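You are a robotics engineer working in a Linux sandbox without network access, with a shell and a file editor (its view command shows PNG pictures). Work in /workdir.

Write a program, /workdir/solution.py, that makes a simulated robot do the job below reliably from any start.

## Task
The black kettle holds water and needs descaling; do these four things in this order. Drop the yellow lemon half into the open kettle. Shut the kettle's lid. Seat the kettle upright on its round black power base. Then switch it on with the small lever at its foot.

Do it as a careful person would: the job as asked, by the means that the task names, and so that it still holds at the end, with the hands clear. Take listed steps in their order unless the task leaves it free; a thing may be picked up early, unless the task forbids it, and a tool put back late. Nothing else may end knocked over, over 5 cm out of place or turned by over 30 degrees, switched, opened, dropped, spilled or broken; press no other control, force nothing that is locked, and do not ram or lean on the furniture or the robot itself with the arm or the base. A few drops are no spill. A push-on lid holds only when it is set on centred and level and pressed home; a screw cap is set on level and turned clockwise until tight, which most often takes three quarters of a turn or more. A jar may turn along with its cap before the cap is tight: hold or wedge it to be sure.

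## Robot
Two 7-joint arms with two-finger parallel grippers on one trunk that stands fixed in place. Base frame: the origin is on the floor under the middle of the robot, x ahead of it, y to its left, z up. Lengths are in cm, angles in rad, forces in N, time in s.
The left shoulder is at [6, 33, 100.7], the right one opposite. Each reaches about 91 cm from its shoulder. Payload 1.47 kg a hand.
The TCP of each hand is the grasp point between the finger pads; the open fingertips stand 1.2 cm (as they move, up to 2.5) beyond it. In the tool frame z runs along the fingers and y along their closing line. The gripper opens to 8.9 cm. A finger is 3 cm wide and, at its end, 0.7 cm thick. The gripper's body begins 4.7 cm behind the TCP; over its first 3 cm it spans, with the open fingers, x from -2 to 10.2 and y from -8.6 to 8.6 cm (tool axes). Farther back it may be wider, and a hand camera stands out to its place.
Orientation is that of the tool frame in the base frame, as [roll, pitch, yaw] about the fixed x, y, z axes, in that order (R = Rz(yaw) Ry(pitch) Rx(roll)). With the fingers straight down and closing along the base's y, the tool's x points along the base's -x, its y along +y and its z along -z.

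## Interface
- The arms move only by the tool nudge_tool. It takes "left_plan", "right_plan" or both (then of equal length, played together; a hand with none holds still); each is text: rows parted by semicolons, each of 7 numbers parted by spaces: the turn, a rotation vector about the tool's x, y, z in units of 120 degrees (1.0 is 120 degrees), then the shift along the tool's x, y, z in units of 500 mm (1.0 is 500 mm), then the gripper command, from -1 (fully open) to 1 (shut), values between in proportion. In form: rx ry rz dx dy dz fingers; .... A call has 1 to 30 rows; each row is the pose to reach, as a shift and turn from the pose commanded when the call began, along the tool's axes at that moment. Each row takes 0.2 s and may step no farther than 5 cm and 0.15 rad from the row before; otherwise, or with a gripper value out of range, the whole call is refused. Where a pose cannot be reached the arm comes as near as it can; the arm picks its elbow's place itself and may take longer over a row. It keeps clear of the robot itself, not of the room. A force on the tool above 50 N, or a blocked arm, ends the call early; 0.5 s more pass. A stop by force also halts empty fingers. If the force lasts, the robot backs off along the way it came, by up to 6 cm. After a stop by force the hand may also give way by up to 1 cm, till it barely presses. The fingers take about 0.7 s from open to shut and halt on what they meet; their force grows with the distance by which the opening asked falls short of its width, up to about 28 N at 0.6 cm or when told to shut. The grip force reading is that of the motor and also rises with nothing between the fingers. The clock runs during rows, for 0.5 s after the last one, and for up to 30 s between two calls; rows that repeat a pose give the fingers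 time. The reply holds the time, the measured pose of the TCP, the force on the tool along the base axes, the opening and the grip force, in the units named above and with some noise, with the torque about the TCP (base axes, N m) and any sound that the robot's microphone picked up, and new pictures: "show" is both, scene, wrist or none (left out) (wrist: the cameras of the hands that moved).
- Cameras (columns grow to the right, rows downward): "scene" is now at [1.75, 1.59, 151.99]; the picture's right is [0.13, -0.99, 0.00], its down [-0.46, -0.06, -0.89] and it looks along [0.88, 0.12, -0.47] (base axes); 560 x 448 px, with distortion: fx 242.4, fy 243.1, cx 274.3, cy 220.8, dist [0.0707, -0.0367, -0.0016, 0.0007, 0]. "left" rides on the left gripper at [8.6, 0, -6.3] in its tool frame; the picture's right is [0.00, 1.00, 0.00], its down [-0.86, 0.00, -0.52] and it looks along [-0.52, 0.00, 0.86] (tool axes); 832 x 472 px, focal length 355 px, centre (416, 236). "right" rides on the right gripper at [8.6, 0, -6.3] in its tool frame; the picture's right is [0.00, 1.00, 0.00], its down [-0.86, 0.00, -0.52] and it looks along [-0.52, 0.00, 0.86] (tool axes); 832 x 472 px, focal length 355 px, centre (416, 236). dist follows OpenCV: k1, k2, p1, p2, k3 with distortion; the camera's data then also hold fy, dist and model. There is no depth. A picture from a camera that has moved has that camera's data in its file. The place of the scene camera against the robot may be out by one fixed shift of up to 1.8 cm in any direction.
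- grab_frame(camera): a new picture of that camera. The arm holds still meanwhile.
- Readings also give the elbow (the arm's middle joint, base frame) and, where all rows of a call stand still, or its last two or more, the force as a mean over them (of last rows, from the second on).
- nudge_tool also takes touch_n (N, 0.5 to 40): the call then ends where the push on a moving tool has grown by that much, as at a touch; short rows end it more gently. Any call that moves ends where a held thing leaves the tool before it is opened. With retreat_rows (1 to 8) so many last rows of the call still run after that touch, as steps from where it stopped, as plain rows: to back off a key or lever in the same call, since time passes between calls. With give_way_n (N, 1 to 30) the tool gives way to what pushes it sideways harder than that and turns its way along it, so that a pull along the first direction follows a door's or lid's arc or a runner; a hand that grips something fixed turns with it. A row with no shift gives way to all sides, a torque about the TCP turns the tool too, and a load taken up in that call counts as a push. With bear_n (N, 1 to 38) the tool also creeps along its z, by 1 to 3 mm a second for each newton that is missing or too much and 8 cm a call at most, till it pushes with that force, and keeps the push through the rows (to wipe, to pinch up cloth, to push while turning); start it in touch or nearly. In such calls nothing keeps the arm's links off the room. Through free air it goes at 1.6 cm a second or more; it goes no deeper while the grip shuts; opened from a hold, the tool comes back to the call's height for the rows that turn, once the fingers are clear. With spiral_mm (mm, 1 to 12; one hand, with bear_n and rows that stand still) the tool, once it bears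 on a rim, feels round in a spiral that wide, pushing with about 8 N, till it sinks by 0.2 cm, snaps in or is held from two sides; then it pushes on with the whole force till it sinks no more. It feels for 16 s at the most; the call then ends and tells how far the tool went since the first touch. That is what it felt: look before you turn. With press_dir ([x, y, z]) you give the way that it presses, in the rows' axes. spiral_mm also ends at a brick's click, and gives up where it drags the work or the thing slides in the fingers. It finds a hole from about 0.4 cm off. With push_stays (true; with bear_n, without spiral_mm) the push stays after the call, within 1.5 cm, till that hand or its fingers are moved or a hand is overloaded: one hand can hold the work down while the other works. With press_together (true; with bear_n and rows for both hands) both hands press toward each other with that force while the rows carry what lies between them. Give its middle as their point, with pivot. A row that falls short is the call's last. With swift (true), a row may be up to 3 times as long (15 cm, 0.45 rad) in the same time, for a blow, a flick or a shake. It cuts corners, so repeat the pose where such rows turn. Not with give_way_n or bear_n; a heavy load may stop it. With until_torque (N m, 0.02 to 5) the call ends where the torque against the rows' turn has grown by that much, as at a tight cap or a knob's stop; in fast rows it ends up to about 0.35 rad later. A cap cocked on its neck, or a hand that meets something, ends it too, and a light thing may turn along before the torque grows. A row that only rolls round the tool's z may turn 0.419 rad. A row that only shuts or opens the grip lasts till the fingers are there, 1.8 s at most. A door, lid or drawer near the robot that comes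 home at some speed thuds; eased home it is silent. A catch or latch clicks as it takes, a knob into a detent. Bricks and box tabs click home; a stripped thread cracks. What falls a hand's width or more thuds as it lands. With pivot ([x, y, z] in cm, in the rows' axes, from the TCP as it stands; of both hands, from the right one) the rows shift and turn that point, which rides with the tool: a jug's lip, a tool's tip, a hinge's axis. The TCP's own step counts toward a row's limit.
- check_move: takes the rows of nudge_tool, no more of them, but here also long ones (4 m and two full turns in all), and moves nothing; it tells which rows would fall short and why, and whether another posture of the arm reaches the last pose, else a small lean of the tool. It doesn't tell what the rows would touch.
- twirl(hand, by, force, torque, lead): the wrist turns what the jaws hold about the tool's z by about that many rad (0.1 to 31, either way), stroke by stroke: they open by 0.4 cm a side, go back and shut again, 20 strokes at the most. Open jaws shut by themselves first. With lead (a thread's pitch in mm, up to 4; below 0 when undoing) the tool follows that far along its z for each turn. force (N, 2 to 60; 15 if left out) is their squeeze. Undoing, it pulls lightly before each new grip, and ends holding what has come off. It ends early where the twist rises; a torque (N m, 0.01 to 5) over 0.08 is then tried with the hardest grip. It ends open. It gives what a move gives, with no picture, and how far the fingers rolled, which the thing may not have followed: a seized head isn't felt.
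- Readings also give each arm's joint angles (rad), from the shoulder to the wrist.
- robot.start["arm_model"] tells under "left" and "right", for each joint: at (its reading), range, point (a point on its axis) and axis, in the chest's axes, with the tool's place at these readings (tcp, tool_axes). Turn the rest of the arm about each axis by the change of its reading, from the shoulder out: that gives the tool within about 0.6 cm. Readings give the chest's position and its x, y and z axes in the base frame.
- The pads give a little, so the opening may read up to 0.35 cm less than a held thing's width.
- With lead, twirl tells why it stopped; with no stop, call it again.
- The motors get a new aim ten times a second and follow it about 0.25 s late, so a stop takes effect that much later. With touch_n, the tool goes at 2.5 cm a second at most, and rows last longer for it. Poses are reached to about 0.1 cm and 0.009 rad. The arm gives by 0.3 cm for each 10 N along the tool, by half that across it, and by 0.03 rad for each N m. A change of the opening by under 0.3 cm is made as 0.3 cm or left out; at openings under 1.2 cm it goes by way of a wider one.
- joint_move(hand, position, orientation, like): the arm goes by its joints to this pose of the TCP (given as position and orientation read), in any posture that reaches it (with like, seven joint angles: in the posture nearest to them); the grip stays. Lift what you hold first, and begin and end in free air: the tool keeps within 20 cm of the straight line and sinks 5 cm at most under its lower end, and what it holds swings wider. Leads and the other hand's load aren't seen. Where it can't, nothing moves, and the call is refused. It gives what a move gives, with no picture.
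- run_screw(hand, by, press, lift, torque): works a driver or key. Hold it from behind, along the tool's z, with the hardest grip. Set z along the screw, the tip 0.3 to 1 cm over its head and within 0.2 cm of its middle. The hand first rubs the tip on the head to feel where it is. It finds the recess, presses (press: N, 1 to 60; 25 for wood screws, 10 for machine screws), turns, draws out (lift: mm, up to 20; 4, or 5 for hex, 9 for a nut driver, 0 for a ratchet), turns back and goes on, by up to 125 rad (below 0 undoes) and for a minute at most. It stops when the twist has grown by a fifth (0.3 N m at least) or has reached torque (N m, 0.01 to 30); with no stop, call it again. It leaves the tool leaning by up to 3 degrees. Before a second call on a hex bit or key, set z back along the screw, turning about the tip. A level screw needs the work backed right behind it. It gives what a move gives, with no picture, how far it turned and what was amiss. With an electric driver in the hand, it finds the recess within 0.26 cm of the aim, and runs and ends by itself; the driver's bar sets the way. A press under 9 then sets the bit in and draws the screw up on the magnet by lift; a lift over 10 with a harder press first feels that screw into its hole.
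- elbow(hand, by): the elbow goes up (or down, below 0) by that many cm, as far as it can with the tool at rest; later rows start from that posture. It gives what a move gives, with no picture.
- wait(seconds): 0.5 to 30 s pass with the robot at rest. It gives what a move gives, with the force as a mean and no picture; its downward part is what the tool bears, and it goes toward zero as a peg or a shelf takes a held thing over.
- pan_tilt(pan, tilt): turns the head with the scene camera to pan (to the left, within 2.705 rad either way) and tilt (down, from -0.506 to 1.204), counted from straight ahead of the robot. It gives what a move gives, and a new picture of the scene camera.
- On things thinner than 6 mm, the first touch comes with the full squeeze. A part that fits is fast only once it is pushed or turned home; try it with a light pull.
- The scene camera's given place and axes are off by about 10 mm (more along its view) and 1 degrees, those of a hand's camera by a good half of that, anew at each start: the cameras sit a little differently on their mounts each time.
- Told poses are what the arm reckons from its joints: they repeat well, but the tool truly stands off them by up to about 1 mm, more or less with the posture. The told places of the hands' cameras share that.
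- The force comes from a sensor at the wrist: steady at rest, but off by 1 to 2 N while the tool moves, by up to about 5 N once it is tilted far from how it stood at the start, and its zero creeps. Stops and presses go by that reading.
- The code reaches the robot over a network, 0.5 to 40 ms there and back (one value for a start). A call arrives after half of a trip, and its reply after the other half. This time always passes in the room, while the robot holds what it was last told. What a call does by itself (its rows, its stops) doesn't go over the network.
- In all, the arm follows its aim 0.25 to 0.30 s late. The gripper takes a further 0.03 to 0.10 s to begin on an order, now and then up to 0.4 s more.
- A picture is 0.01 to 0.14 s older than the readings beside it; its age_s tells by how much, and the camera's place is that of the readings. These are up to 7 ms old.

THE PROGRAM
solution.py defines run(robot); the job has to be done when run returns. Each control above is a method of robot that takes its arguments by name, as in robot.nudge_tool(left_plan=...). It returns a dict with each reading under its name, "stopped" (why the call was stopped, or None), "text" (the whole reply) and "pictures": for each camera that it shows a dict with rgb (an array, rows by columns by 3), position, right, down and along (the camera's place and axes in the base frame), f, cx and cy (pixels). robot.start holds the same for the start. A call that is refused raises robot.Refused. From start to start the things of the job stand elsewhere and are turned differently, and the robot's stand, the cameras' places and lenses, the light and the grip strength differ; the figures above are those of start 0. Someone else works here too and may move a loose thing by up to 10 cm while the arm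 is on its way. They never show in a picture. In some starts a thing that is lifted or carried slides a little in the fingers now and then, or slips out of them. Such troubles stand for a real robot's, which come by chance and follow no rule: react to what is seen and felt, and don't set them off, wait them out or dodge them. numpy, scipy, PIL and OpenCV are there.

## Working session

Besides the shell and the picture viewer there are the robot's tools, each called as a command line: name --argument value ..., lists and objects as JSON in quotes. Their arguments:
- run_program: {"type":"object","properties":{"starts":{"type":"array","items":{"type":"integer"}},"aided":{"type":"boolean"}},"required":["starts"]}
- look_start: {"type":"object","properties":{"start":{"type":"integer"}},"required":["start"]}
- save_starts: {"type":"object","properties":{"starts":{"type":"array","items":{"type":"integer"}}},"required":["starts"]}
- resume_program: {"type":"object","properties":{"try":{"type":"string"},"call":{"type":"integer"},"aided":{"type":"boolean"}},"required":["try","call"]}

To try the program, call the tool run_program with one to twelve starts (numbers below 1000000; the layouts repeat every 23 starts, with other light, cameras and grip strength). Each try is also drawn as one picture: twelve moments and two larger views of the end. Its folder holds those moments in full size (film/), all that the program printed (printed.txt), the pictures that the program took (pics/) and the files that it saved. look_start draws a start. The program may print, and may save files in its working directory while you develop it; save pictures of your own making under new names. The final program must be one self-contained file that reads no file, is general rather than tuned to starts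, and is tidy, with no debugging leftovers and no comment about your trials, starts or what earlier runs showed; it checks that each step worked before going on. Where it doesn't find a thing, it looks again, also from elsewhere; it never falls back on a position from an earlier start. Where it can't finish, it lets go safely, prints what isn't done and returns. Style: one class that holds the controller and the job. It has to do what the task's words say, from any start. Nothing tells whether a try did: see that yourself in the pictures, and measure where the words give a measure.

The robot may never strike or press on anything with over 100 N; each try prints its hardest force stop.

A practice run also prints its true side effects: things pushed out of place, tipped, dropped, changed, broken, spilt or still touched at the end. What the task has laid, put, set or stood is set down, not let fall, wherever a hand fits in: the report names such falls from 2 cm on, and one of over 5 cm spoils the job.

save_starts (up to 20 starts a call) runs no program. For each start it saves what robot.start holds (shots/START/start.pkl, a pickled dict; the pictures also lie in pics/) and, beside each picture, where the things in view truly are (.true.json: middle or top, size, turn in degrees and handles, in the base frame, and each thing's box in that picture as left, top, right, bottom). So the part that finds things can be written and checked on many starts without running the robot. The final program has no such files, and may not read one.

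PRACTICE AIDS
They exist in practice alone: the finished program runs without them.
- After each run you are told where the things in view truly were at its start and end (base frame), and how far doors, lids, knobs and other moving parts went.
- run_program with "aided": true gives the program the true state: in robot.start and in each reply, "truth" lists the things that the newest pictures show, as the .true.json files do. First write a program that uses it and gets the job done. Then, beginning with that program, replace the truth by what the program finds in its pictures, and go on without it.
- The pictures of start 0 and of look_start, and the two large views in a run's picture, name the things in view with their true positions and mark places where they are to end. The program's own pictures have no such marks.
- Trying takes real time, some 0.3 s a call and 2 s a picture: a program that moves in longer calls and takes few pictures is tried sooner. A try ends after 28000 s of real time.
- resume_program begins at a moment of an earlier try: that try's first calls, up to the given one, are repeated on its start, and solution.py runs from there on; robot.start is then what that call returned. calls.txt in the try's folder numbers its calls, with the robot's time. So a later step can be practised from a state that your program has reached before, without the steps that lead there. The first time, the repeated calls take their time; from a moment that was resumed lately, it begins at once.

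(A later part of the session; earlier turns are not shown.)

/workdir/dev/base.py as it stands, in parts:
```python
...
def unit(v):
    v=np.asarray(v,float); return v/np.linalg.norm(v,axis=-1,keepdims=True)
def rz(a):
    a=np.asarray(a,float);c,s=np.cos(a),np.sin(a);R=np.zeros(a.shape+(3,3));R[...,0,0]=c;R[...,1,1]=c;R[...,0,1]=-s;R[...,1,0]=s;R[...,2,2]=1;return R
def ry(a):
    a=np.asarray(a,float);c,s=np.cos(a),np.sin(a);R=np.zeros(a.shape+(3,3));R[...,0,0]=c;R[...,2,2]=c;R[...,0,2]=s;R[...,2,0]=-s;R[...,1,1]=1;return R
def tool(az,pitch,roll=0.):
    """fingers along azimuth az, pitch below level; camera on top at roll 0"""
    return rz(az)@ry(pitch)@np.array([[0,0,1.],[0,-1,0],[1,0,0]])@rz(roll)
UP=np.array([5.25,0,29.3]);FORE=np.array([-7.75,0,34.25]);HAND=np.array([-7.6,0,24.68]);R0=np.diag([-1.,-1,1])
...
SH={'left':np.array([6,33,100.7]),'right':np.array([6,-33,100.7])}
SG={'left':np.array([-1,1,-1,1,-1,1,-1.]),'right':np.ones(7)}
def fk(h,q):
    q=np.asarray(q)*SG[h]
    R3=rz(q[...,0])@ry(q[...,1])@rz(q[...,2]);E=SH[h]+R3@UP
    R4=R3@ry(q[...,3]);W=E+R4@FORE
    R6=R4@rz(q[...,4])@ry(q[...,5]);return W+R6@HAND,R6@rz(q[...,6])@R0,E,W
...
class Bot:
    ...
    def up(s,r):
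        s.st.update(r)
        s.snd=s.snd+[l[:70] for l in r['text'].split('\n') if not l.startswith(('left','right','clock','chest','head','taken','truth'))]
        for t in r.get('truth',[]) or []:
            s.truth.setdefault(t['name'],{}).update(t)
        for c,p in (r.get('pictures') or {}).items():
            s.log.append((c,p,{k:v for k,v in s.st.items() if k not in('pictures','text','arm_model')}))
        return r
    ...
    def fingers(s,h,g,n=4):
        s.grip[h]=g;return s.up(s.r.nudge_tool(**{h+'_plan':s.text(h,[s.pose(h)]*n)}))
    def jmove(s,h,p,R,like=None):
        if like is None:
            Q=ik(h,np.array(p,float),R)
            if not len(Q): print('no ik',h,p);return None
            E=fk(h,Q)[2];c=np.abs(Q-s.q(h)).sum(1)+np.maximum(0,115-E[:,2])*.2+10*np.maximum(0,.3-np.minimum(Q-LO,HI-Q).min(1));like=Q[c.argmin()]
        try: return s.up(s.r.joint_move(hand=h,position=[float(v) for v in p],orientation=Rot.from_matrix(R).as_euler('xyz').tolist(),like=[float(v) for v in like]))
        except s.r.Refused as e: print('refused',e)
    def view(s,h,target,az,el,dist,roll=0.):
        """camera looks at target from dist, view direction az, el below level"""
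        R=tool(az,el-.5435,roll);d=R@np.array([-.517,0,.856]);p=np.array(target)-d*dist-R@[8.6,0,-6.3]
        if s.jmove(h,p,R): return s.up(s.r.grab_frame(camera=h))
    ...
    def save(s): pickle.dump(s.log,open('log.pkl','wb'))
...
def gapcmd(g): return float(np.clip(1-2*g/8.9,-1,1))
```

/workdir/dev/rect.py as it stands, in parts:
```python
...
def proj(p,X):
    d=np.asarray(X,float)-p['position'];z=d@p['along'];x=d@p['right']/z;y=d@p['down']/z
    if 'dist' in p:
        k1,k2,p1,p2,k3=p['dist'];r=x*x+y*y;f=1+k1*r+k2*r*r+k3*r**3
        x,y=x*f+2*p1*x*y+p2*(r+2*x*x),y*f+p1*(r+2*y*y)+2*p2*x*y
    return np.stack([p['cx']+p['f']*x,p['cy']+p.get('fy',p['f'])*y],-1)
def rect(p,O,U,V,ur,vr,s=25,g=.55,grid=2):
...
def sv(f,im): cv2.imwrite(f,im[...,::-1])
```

View /tmp/m0.png

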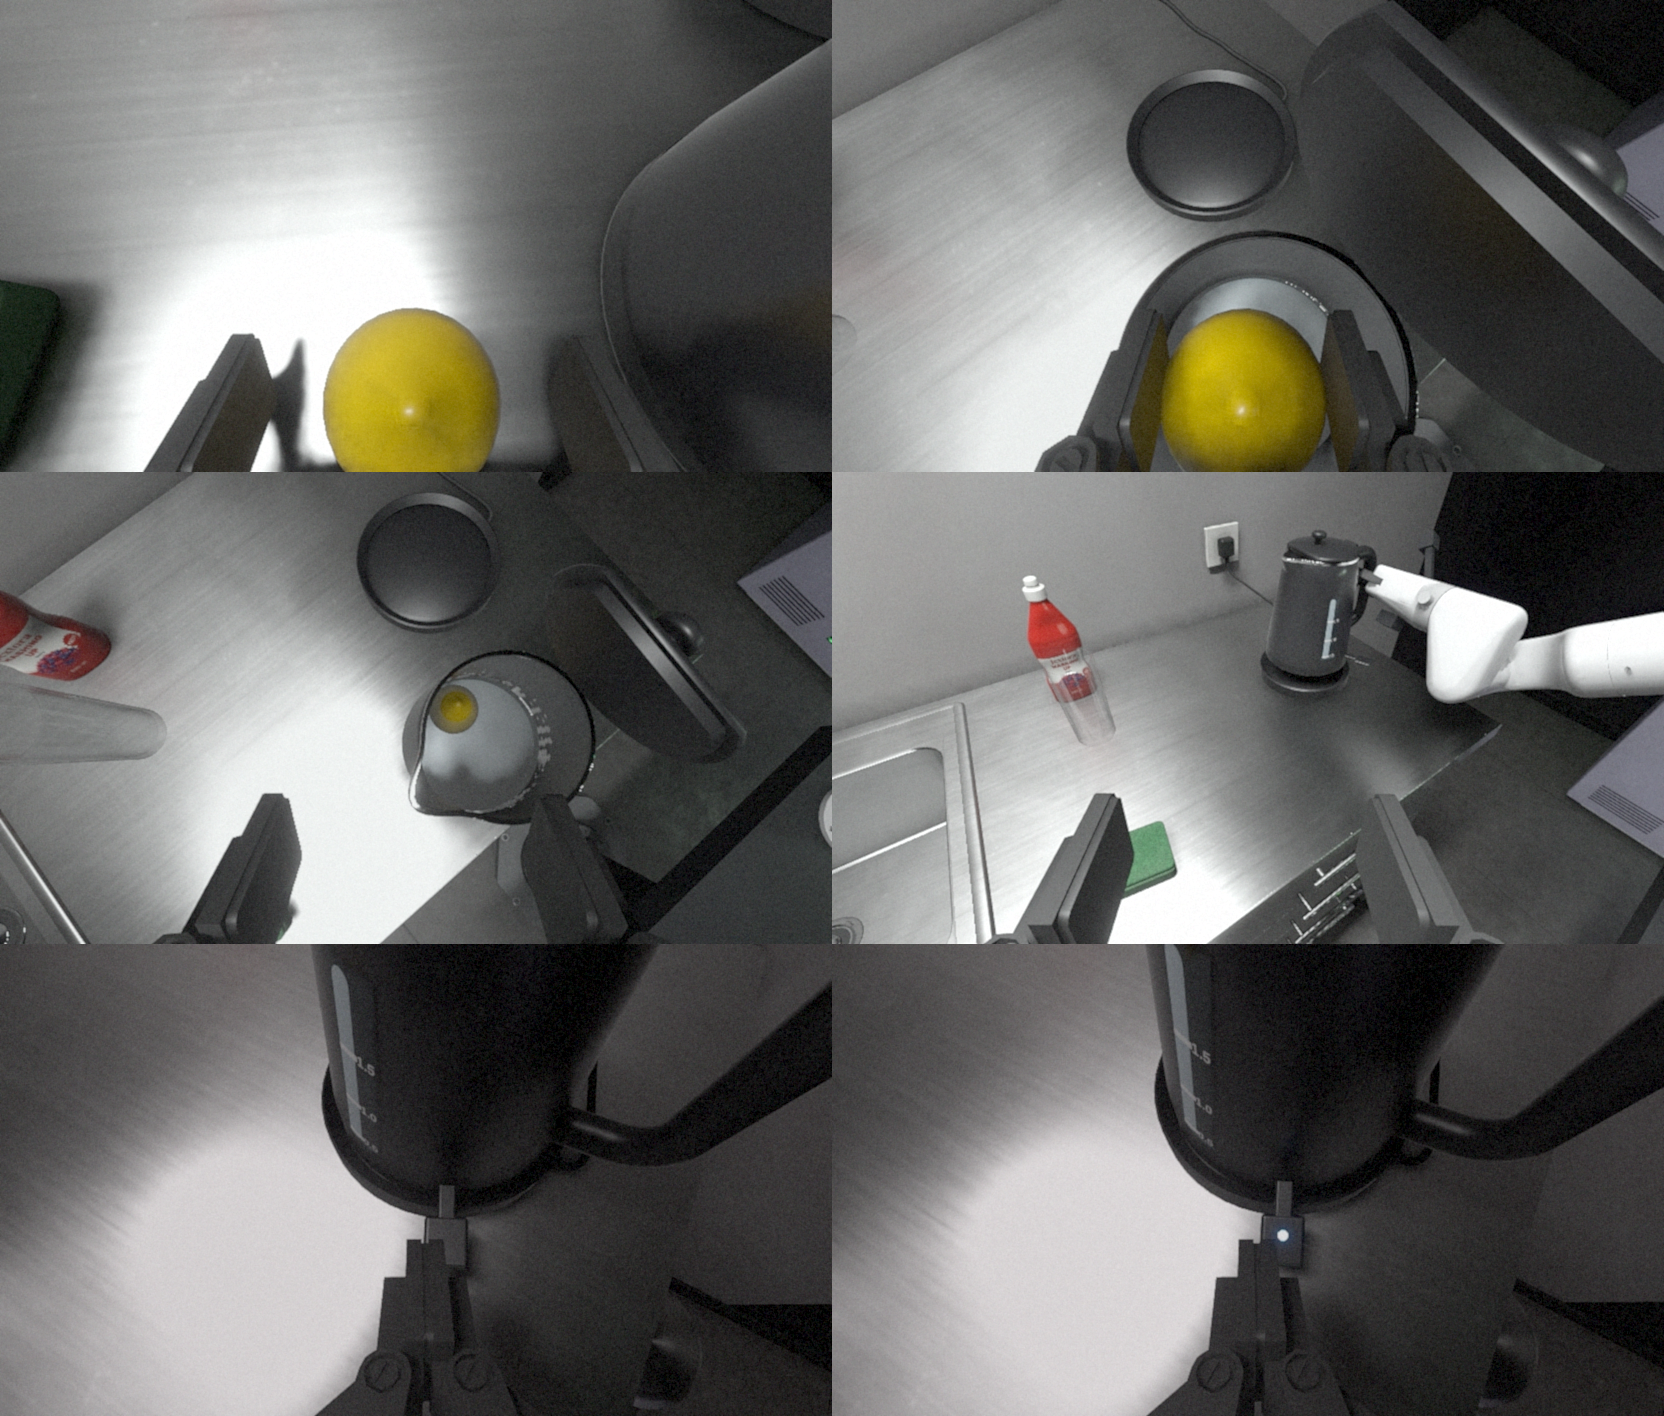

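```bash
cd /workdir; cat > /tmp/t.py <<'E'
exec(open('dev/rect.py').read())
def frames(h,q):
    q=np.asarray(q)*SG[h]
    R2=rz(q[0])@ry(q[1]);R3=R2@rz(q[2]);E=SH[h]+R3@UP;R4=R3@ry(q[3]);W=E+R4@FORE;R5=R4@rz(q[4]);R6=R5@ry(q[5])
    return [(SH[h],R2),(E,R3),(E,R4),(W,R5),(W,R6),(W+R6@HAND,R6@rz(q[6])@R0)]
S=[(0,0,7,0,6),(0,0,6,8,5.5),(0,0,1,16,5.5),(1,-3,0,-6,5.5),(1,0,1,0,5.5),(2,0,7,0,5.5),(2,-5,5,7,5),(2,-7.75,0,14,5),(3,0,0,-14,4.6),(3,0,-3,-7,4.8),(3,0,-4,0,4.8),(4,0,2,0,4.8),(4,-7.6,0,-1,4.8),(4,-7.6,0,5,4.5),
(5,0,0,-13,4.5),(5,0,2,-8.5,3.8),(5,0,-2,-8.5,3.8),(5,8.8,0,-7.5,2.8),(5,5.5,0,-10,2)]
def draw(l,z=1):
    c,p,st=l;im=cv2.resize((255*(p['rgb']/255)**.7).astype('uint8'),None,fx=z,fy=z,interpolation=cv2.INTER_CUBIC)
    for h in SH:
        F=frames(h,st[h+'_joint angles'])
        for k,x,y,zz,r in S:
            X=F[k][0]+F[k][1]@[x,y,zz];d=(X-p['position'])@p['along']
            if d<8 or (c==h and k>3):continue
            v=unit(X-p['position']);a=unit(np.cross(v,[0,0,1.]));b=np.cross(v,a);t=np.linspace(0,6.3,30)[:,None]
            u=proj(p,X+r*(a*np.cos(t)+b*np.sin(t)))*z
            if abs(u).max()<2500:cv2.polylines(im,[u.astype('i4')],0,[(255,0,0),(0,255,0),(0,100,255),(255,255,0),(255,0,255),(0,255,255)][k],1)
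    return im
if __name__=='__main__':
  A=pickle.load(open('runs/002_start2/log.pkl','rb'));B=pickle.load(open('runs/007_start2/log.pkl','rb'));C=pickle.load(open('runs/005_start2/log.pkl','rb'))
  Bs=[l for l in B if l[0]=='scene'];Bl=[l for l in B if l[0]=='left'];Cs=[l for l in C if l[0]=='scene']
  r1=np.hstack([draw(l) for l in(A[4],A[5],Bs[1])]);r2=np.hstack([draw(l) for l in(Bs[-1],Cs[20],Cs[1])]);r3=np.hstack([draw(Bl[0]),draw(A[15]),np.zeros((472,16,3),'u1')])
  sv('/tmp/m0.png',np.vstack([r1,r2,r3]))
E
cp /tmp/t.py dev/armfit.py; python3 dev/armfit.py
```

```text
(no output)
```

View /tmp/m0.png

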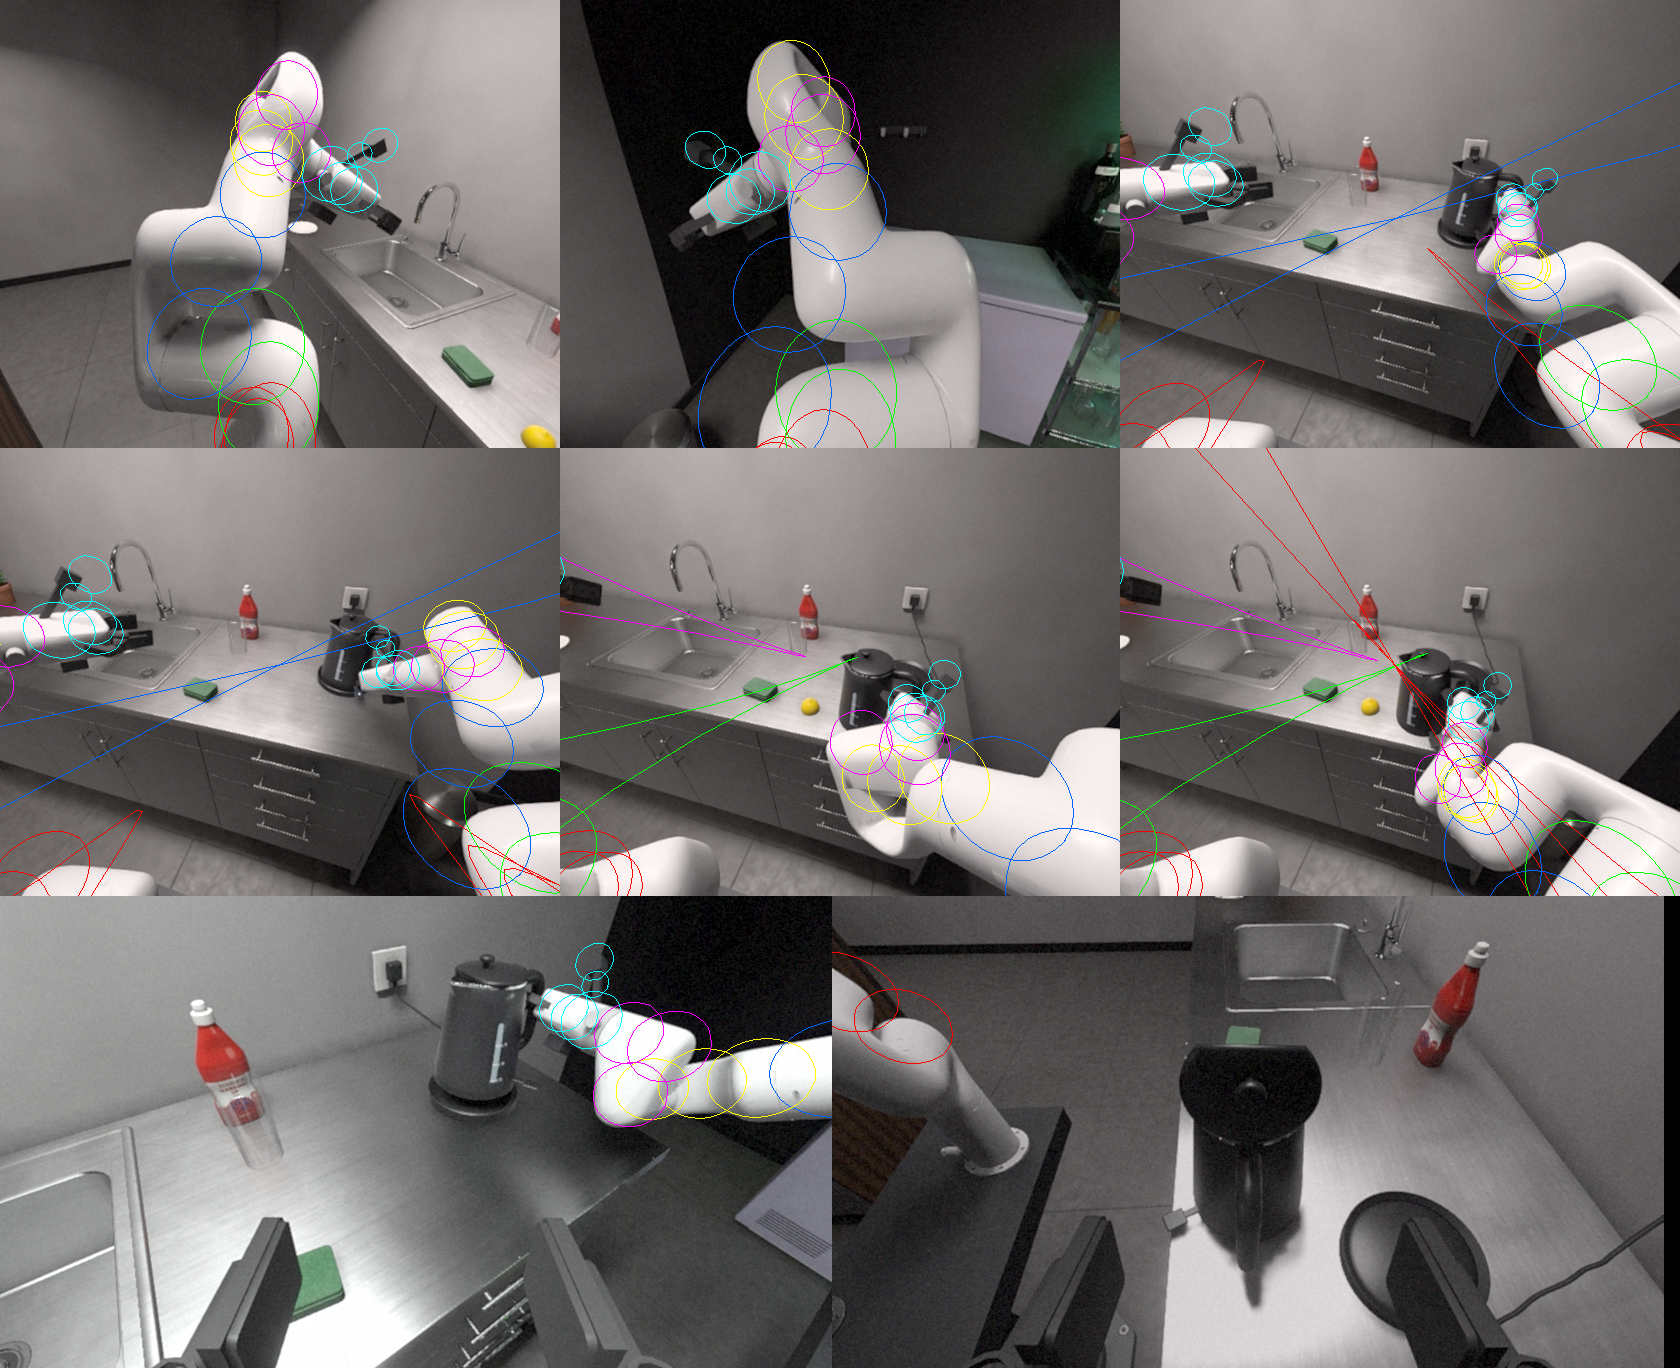

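```bash
cd /workdir; cat > dev/e7.py <<'E'
def run(robot):
    b=Bot(robot)
    def jq(h,q):
        p,R,_,_=fk(h,np.array(q));t=b.st['clock'];b.jmove(h,p,R,like=q);print(np.array(q),b.q(h),b.st['clock']-t,b.st['stopped'])
    b.jmove('left',[30,50,135],tool(0,.6))
    jq('right',[0.,0,0,1.2,0,1.3,0]);jq('right',[0.,.6,0,1.0,0,0,0])
    b.up(robot.pan_tilt(pan=-.8,tilt=.3))
    b.view('left',[35,-33,130],-np.pi/2,0.1,70)
    jq('right',[0.,.6,0,1.37,np.pi/2,0,0]);b.up(robot.grab_frame(camera='scene'));b.up(robot.grab_frame(camera='left'))
    jq('right',[0.,.6,np.pi/2,0.1,0,0,0]);b.up(robot.grab_frame(camera='scene'));b.up(robot.grab_frame(camera='left'))
    jq('right',[-1.57,0,0,1.57,0,0,0]);b.up(robot.pan_tilt(pan=-1.4,tilt=.6))
    jq('right',[0.,0,0,1.57,0,0,0]);b.up(robot.grab_frame(camera='scene'))
    b.view('left',[20,0,130],-1.9,0.3,45)
    Q=np.array([.5,.3,.3,1.6,0,0,0]);p=np.array([55,-5,135.])
    for roll in(0,np.pi/2):
        b.jmove('right',p,tool(0,0,roll));b.view('left',p-[8,0,0],-np.pi/2,0.0,35)
        for g in(4.5,0,8.9):
            b.fingers('right',gapcmd(g));b.up(robot.grab_frame(camera='left'));b.up(robot.grab_frame(camera='right'))
    b.save()
E
cat dev/base.py dev/e7.py > solution.py
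```

```text
(no output)
```

run_program --starts '[3]' --aided true

```text
start 3: the program ran to its end; ended at 33 s after 38 calls; force stops 0; side effects: none; picture: runs/008_start3/film.png
truly, at the start (base frame, cm): lemon half middle [57.0, 22.1, 93.0], turned 32.0 degrees; kettle middle [60.7, 3.6, 100.8], turned 82.0 degrees; kettle lid middle [60.9, 5.7, 116.6], turned to 81.8 degrees (shut 0.0, open 82.0); kettle base top [87.7, 13.5, 92.7], turned 173.0 degrees
truly, at the end (base frame, cm): lemon half middle [57.0, 22.1, 93.0], turned 32.0 degrees; kettle middle [60.7, 3.6, 100.8], turned 82.0 degrees; kettle lid middle [60.9, 5.7, 116.6], turned to 81.8 degrees (shut 0.0, open 82.0); kettle base top [87.7, 13.5, 92.7], turned 173.0 degrees
truly, parts that move: kettle lid turns from 0 (shut) to 82 (open) degrees: 81.8 at the start, 81.8 to 81.8 on the way, 81.8 at the end
refused it found no way there; nothing moved
[0.  0.  0.  1.2 0.  1.3 0. ] [ 0.2   0.01 -0.2   1.19 -0.    1.31  0.  ] 3.6 None
refused it found no way there; nothing moved
[0.  0.6 0.  1.  0.  0.  0. ] [ 0.2   0.01 -0.2   1.19 -0.    1.31  0.  ] 0.0 None
refused it found no way there; nothing moved
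[0.   0.6  0.   1.37 1.57 0.   0.  ] [-0.04  0.6   0.06  1.37  1.56 -0.02 -0.01] 2.7 None
[0.   0.6  1.57 0.1  0.   0.   0.  ] [ 0.    0.59  1.47  0.1   0.18  0.01 -0.09] 2.7 None
[-1.57  0.    0.    1.57  0.    0.    0.  ] [-1.52  0.   -0.05  1.57  0.05 -0.01 -0.04] 2.5999999999999996 None
[0.   0.   0.   1.57 0.   0.   0.  ] [-0.56  0.    0.56  1.57 -0.    0.    0.01] 2.5 None
refused it found no way there; nothing moved
refused it found no way there; nothing moved
refused it found no way there; nothing moved
```

```bash
cd /workdir; cat > /tmp/t.py <<'E'
exec(open('dev/rect.py').read())
L=pickle.load(open('runs/008_start3/log.pkl','rb'))
for i,l in enumerate(L):print(i,l[0],l[2]['right_joint angles'],l[2]['right_finger_gap'])
ims=[rect(l[1],np.array([6,-33,100.7]),[1,0,0],[0,0,1],(-15,85),(-15,60),s=8.3,g=.7,grid=5) for l in L[3:9] if l[0]=='left']
ims.append(rect(L[3][1],np.array([6,-33,100.7]),[1,0,0],[0,0,1],(-15,85),(-15,60),s=8.3,g=.7,grid=5))
sv('/tmp/m0.png',np.vstack([np.hstack(ims[:2]),np.hstack(ims[2:4])]))
E
python3 /tmp/t.py
```

```text
0 scene [0.684, -0.22, 0.035, 1.264, 0.01, 2.096, -2.421] 8.9
1 right [0.684, -0.22, 0.035, 1.264, 0.01, 2.096, -2.421] 8.9
2 left [0.684, -0.22, 0.035, 1.264, 0.01, 2.096, -2.421] 8.9
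3 scene [0.199, 0.005, -0.199, 1.192, -0.003, 1.306, 0.002] 8.9
4 scene [-0.042, 0.6, 0.059, 1.368, 1.557, -0.019, -0.012] 8.9
5 left [-0.042, 0.6, 0.059, 1.368, 1.557, -0.019, -0.012] 8.9
6 scene [0.002, 0.59, 1.473, 0.098, 0.185, 0.005, -0.091] 8.9
7 left [0.002, 0.59, 1.473, 0.098, 0.185, 0.005, -0.091] 8.9
8 scene [-1.517, -0.002, -0.051, 1.574, 0.01, -0.005, -0.01] 8.9
9 scene [-0.56, 0.0, 0.56, 1.569, -0.003, 0.0, 0.005] 8.9
10 left [-0.862, -0.848, 1.051, 2.054, 0.12, 0.026, 0.586] 4.48
11 right [-0.862, -0.848, 1.051, 2.054, 0.12, 0.026, 0.586] 4.48
12 left [-0.862, -0.848, 1.051, 2.054, 0.12, 0.026, 0.586] 0.0
13 right [-0.862, -0.848, 1.051, 2.054, 0.12, 0.026, 0.586] 0.0
14 left [-0.862, -0.848, 1.051, 2.054, 0.12, 0.026, 0.586] 8.9
15 right [-0.862, -0.848, 1.051, 2.054, 0.12, 0.026, 0.586] 8.9
16 left [-0.867, -0.855, 1.058, 2.054, 0.176, 0.026, 2.112] 4.48
17 right [-0.867, -0.855, 1.058, 2.054, 0.176, 0.026, 2.112] 4.48
18 left [-0.867, -0.855, 1.058, 2.054, 0.176, 0.026, 2.112] 0.0
19 right [-0.867, -0.855, 1.058, 2.054, 0.176, 0.026, 2.112] 0.0
20 left [-0.867, -0.855, 1.058, 2.054, 0.176, 0.026, 2.112] 8.83
21 right [-0.867, -0.855, 1.058, 2.054, 0.176, 0.026, 2.112] 8.83Traceback (most recent call last):
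  File "/tmp/t.py", line 6, in <module>
    sv('/tmp/m0.png',np.vstack([np.hstack(ims[:2]),np.hstack(ims[2:4])]))
                     ~~~~~~~~~^^^^^^^^^^^^^^^^^^^^^^^^^^^^^^^^^^^^^^^^^^
    return _nx.concatenate(arrs, 0, dtype=dtype, casting=casting)
           ~~~~~~~~~~~~~~~^^^^^^^^^^^^^^^^^^^^^^^^^^^^^^^^^^^^^^^
ValueError: all the input array dimensions except for the concatenation axis must match exactly, but along dimension 1, the array at index 0 has size 1662 and the array at index 1 has size 831
```

View /tmp/m0.png

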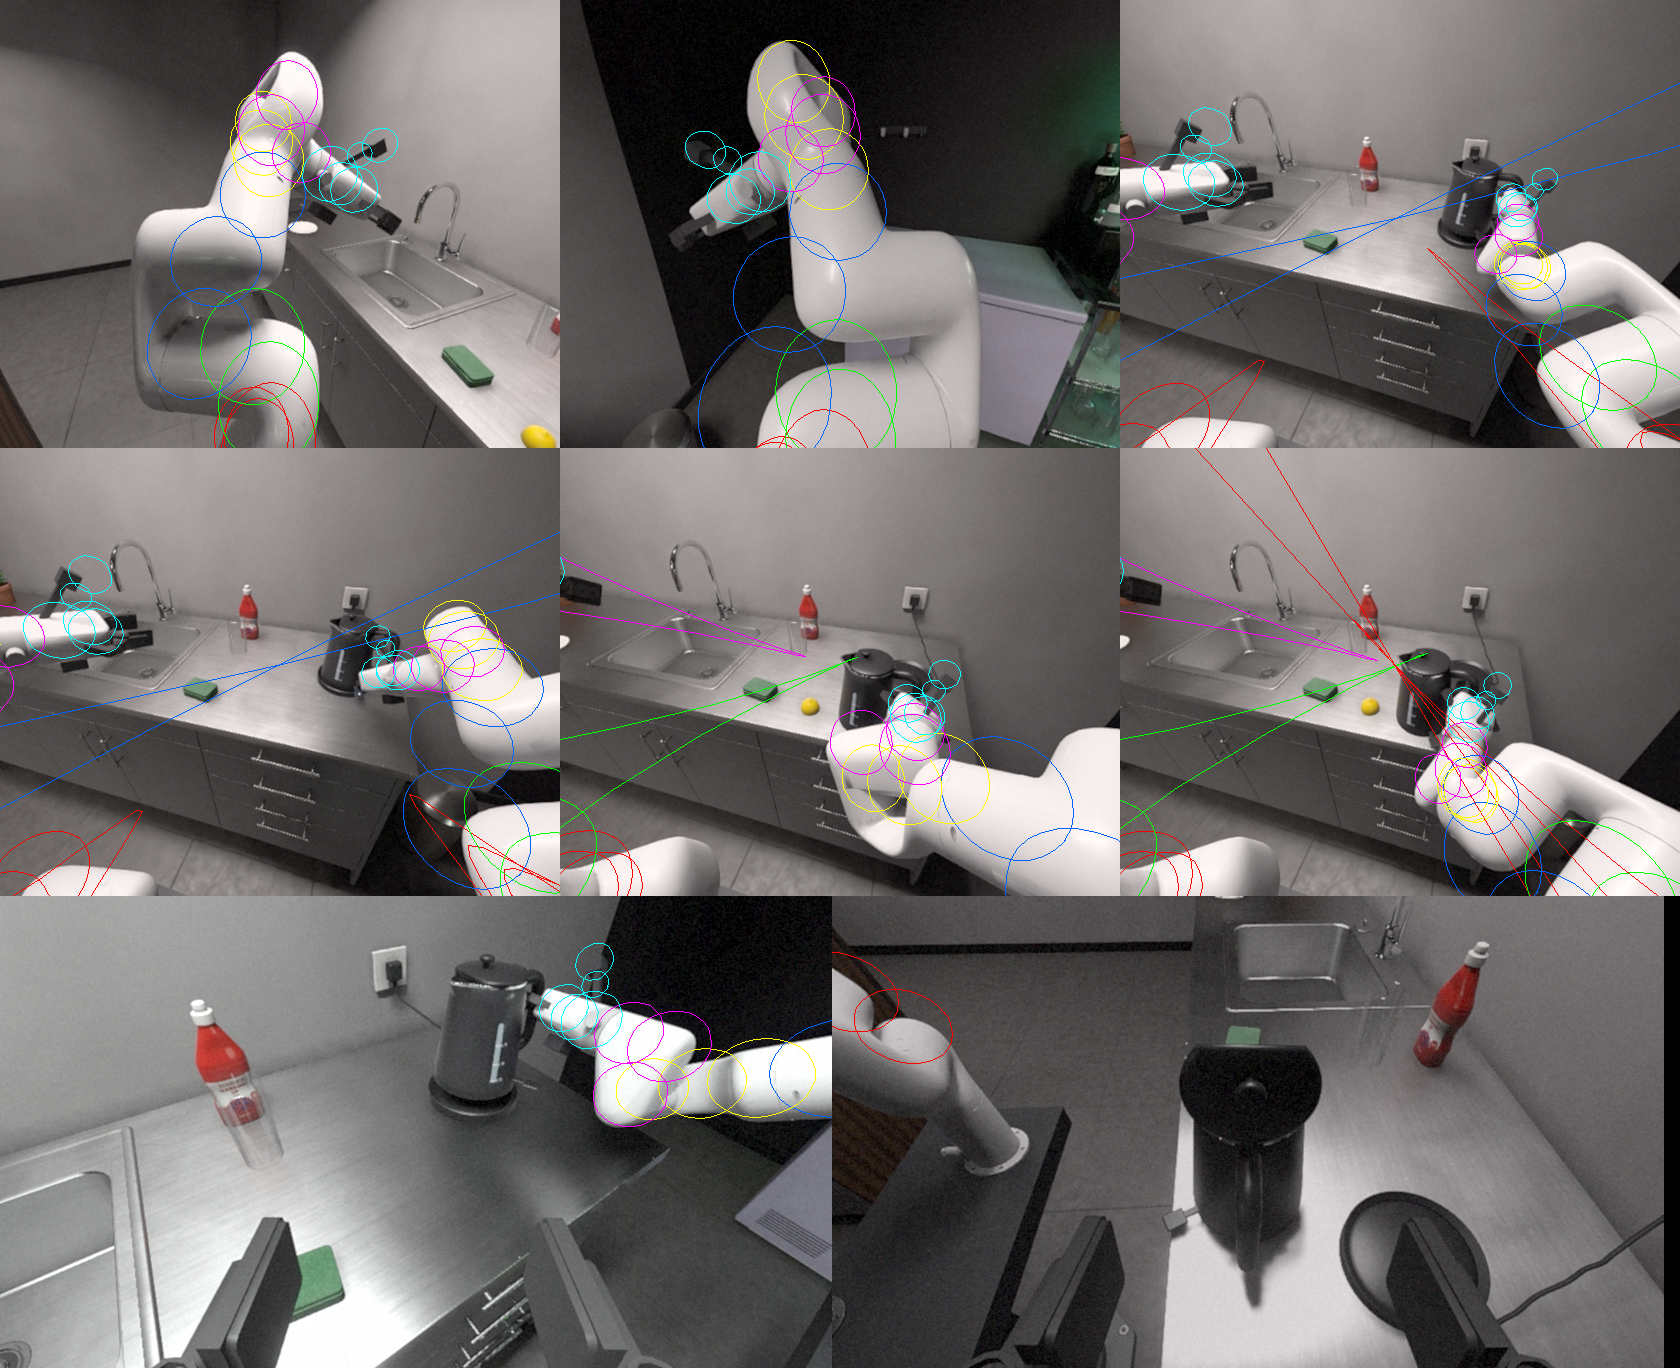

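```bash
cd /workdir; python3 - <<'E'
s=open('/workdir/dev/base.py').read()
a=s.index("        try: return s.up(s.r.joint_move");b=s.index("    def view(")
s=s[:a]+'''        q0=s.q(h);like=np.array(like);n=math.ceil(np.abs(like-q0).max()/.7+1e-9)
        for i in range(1,n+1):
            q=q0+(like-q0)*i/n;p,R,_,_=fk(h,q)
            try: r=s.up(s.r.joint_move(hand=h,position=[float(v) for v in p],orientation=Rot.from_matrix(R).as_euler('xyz').tolist(),like=[float(v) for v in q]))
            except s.r.Refused as e: print('refused',i,n,q,p,e);r=None
            else:
                if np.abs(s.q(h)-q).max()>.15: print('off',q,s.q(h))
        return r
'''+s[b:]
open('/workdir/dev/base.py','w').write(s)
E
cat dev/base.py dev/e7.py > solution.py
```

```text
(no output)
```

run_program --starts '[3]' --aided true

```text
start 3: the program ran to its end; ended at 59 s after 61 calls; force stops 0; side effects: none; picture: runs/009_start3/film.png
truly, at the start (base frame, cm): lemon half middle [57.0, 22.1, 93.0], turned 32.0 degrees; kettle middle [60.7, 3.6, 100.8], turned 82.0 degrees; kettle lid middle [60.9, 5.7, 116.6], turned to 81.8 degrees (shut 0.0, open 82.0); kettle base top [87.7, 13.5, 92.7], turned 173.0 degrees
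truly, at the end (base frame, cm): kettle middle [60.7, 3.6, 100.8], turned 82.0 degrees; kettle lid middle [60.9, 5.7, 116.6], turned to 81.8 degrees (shut 0.0, open 82.0); kettle base top [87.7, 13.5, 92.7], turned 173.0 degrees
truly, parts that move: kettle lid turns from 0 (shut) to 82 (open) degrees: 81.8 at the start, 81.8 to 81.8 on the way, 81.8 at the end; kettle switch turns from 0 (shut) to 14 (open) degrees: 0 at the start, 0 to 0 on the way, 0 at the end
off [-0.01 -1.05 -0.37  2.03 -0.02  1.19 -0.37] [-0.45 -0.92 -0.28  2.01  0.36  1.26 -0.68]
off [0.  0.  0.  1.2 0.  1.3 0. ] [ 0.2  0.  -0.2  1.2  0.   1.3  0. ]
[0.  0.  0.  1.2 0.  1.3 0. ] [ 0.2  0.  -0.2  1.2  0.   1.3  0. ] 5.8 None
refused 1 2 [ 0.1   0.3  -0.1   1.1   0.    0.65  0.  ] [ 77.46 -31.69 136.02] it found no way there; nothing moved
refused 2 2 [0.  0.6 0.  1.  0.  0.  0. ] [ 86.23 -33.   135.54] it found no way there; nothing moved
[0.  0.6 0.  1.  0.  0.  0. ] [ 0.2  0.  -0.2  1.2  0.   1.3  0. ] 0.0 None
off [ 0.18 -0.97 -0.61  2.21  0.82  1.32 -1.2 ] [-0.62 -0.66 -0.3   2.15  1.21  1.83 -1.46]
refused 2 2 [ 0.8  -1.02 -0.94  2.41  1.27  1.39 -1.72] [ 35.    27.27 131.91] it found no way there; nothing moved
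[0.   0.6  0.   1.37 1.57 0.   0.  ] [-0.04  0.6   0.05  1.37  1.54 -0.01  0.01] 4.099999999999998 None
[0.   0.6  1.57 0.1  0.   0.   0.  ] [ 0.    0.59  1.5   0.1   0.14  0.   -0.07] 4.600000000000001 None
[-1.57  0.    0.    1.57  0.    0.    0.  ] [-1.46  0.   -0.1   1.57  0.03  0.   -0.04] 4.300000000000001 None
off [-0.98  0.   -0.07  1.57 -0.01 -0.    0.01] [-1.14  0.    0.09  1.57 -0.02  0.    0.02]
off [-0.49  0.   -0.04  1.57 -0.   -0.    0.  ] [-0.83  0.    0.31  1.57  0.01  0.   -0.01]
off [ 0.    0.    0.    1.57  0.    0.   -0.  ] [-0.52  0.    0.52  1.57 -0.02  0.    0.02]
[0.   0.   0.   1.57 0.   0.   0.  ] [-0.52  0.    0.52  1.57 -0.02  0.    0.02] 4.599999999999998 None
off [ 0.87 -0.73 -1.11  1.96  1.19  2.   -1.48] [ 0.68 -0.5  -1.1   1.95  1.34  2.22 -1.54]
```

```bash
cd /workdir; cat > /tmp/t.py <<'E'
exec(open('dev/rect.py').read())
L=pickle.load(open('runs/009_start3/log.pkl','rb'))
for i,l in enumerate(L):print(i,l[0],l[2]['right_joint angles'],l[2]['right_finger_gap'])
ims=[rect(l[1],np.array([6,-33,100.7]),[1,0,0],[0,0,1],(-15,85),(-15,60),s=8,g=.7,grid=5) for l in L[3:9] if l[0]=='left']
ims.append(rect(L[3][1],np.array([6,-33,100.7]),[1,0,0],[0,0,1],(-15,85),(-15,60),s=8,g=.7,grid=5))
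sv('/tmp/m0.png',np.vstack([np.hstack(ims[:2]),np.hstack(ims[2:4])]))
E
python3 /tmp/t.py
```

```text
0 scene [0.684, -0.22, 0.035, 1.264, 0.01, 2.096, -2.421] 8.9
1 right [0.684, -0.22, 0.035, 1.264, 0.01, 2.096, -2.421] 8.9
2 left [0.684, -0.22, 0.035, 1.264, 0.01, 2.096, -2.421] 8.9
3 scene [0.199, -0.002, -0.201, 1.203, 0.003, 1.299, -0.002] 8.9
4 scene [-0.038, 0.6, 0.052, 1.37, 1.545, -0.014, 0.005] 8.9
5 left [-0.038, 0.6, 0.052, 1.37, 1.545, -0.014, 0.005] 8.9
6 scene [0.0, 0.592, 1.504, 0.096, 0.14, 0.003, -0.075] 8.9
7 left [0.0, 0.592, 1.504, 0.096, 0.14, 0.003, -0.075] 8.9
8 scene [-1.466, 0.0, -0.105, 1.571, -0.014, -0.002, 0.012] 8.9
9 scene [-0.518, 0.0, 0.517, 1.569, -0.017, 0.002, 0.016] 8.9
10 left [-0.518, 0.0, 0.517, 1.571, -0.016, 0.0, 0.014] 8.9
11 left [-0.857, -0.841, 1.044, 2.056, 0.094, 0.024, 0.607] 8.9
12 left [-0.857, -0.841, 1.044, 2.056, 0.094, 0.024, 0.607] 4.48
13 right [-0.857, -0.841, 1.044, 2.056, 0.094, 0.024, 0.607] 4.48
14 left [-0.857, -0.841, 1.044, 2.056, 0.094, 0.024, 0.607] 0.0
15 right [-0.857, -0.841, 1.044, 2.056, 0.094, 0.024, 0.607] 0.0
16 left [-0.857, -0.841, 1.044, 2.056, 0.094, 0.024, 0.607] 8.9
17 right [-0.857, -0.841, 1.044, 2.056, 0.094, 0.024, 0.607] 8.9
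18 left [-0.869, -0.855, 1.058, 2.053, 0.185, 0.03, 2.105] 8.9
19 left [-0.869, -0.855, 1.058, 2.053, 0.185, 0.03, 2.105] 4.45
20 right [-0.869, -0.855, 1.058, 2.053, 0.185, 0.03, 2.105] 4.45
21 left [-0.869, -0.855, 1.058, 2.053, 0.185, 0.03, 2.105] 0.0
22 right [-0.869, -0.855, 1.058, 2.053, 0.185, 0.03, 2.105] 0.0
23 left [-0.869, -0.855, 1.058, 2.053, 0.185, 0.03, 2.105] 8.83
24 right [-0.869, -0.855, 1.058, 2.053, 0.185, 0.03, 2.105] 8.83Traceback (most recent call last):
  File "/tmp/t.py", line 6, in <module>
    sv('/tmp/m0.png',np.vstack([np.hstack(ims[:2]),np.hstack(ims[2:4])]))
                     ~~~~~~~~~^^^^^^^^^^^^^^^^^^^^^^^^^^^^^^^^^^^^^^^^^^
    return _nx.concatenate(arrs, 0, dtype=dtype, casting=casting)
           ~~~~~~~~~~~~~~~^^^^^^^^^^^^^^^^^^^^^^^^^^^^^^^^^^^^^^^
ValueError: all the input array dimensions except for the concatenation axis must match exactly, but along dimension 1, the array at index 0 has size 1600 and the array at index 1 has size 800
```

```bash
cd /workdir; cat > /tmp/t.py <<'E'
exec(open('dev/rect.py').read())
L=pickle.load(open('runs/009_start3/log.pkl','rb'))
def fr(h,q):
    q=np.asarray(q)*SG[h]
    R2=rz(q[0])@ry(q[1]);R3=R2@rz(q[2]);E=SH[h]+R3@UP;R4=R3@ry(q[3]);W=E+R4@FORE;R5=R4@rz(q[4]);R6=R5@ry(q[5])
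    return [(SH[h],R2),(E,R3),(E,R4),(W,R5),(W,R6),(W+R6@HAND,R6@rz(q[6])@R0)]
def lk(i,k,a,ur,vr,s,grid=5):
    O,R=fr('right',L[i][2]['right_joint angles'])[k];return rect(L[i][1],O,R[:,2],R[:,a],ur,vr,s=s,g=.7,grid=grid)
r1=np.hstack([lk(6,2,1,(-35,65),(-22,22),8),lk(8,2,0,(-35,65),(-22,22),8)])
r2=np.hstack([lk(4,3,1,(-25,25),(-11,11),16,2),lk(11,4,0,(-20,30),(-18,4),16,2)])
r3=np.hstack([lk(i,5,0,(-20,5),(-6,12),32,2) for i in(11,14)])
r4=np.hstack([lk(i,5,1,(-20,5),(-9,9),32,2) for i in(18,21)])
sv('/tmp/m0.png',np.vstack([r1,r2,r3,r4]))
E
python3 /tmp/t.py
```

```text
(no output)
```

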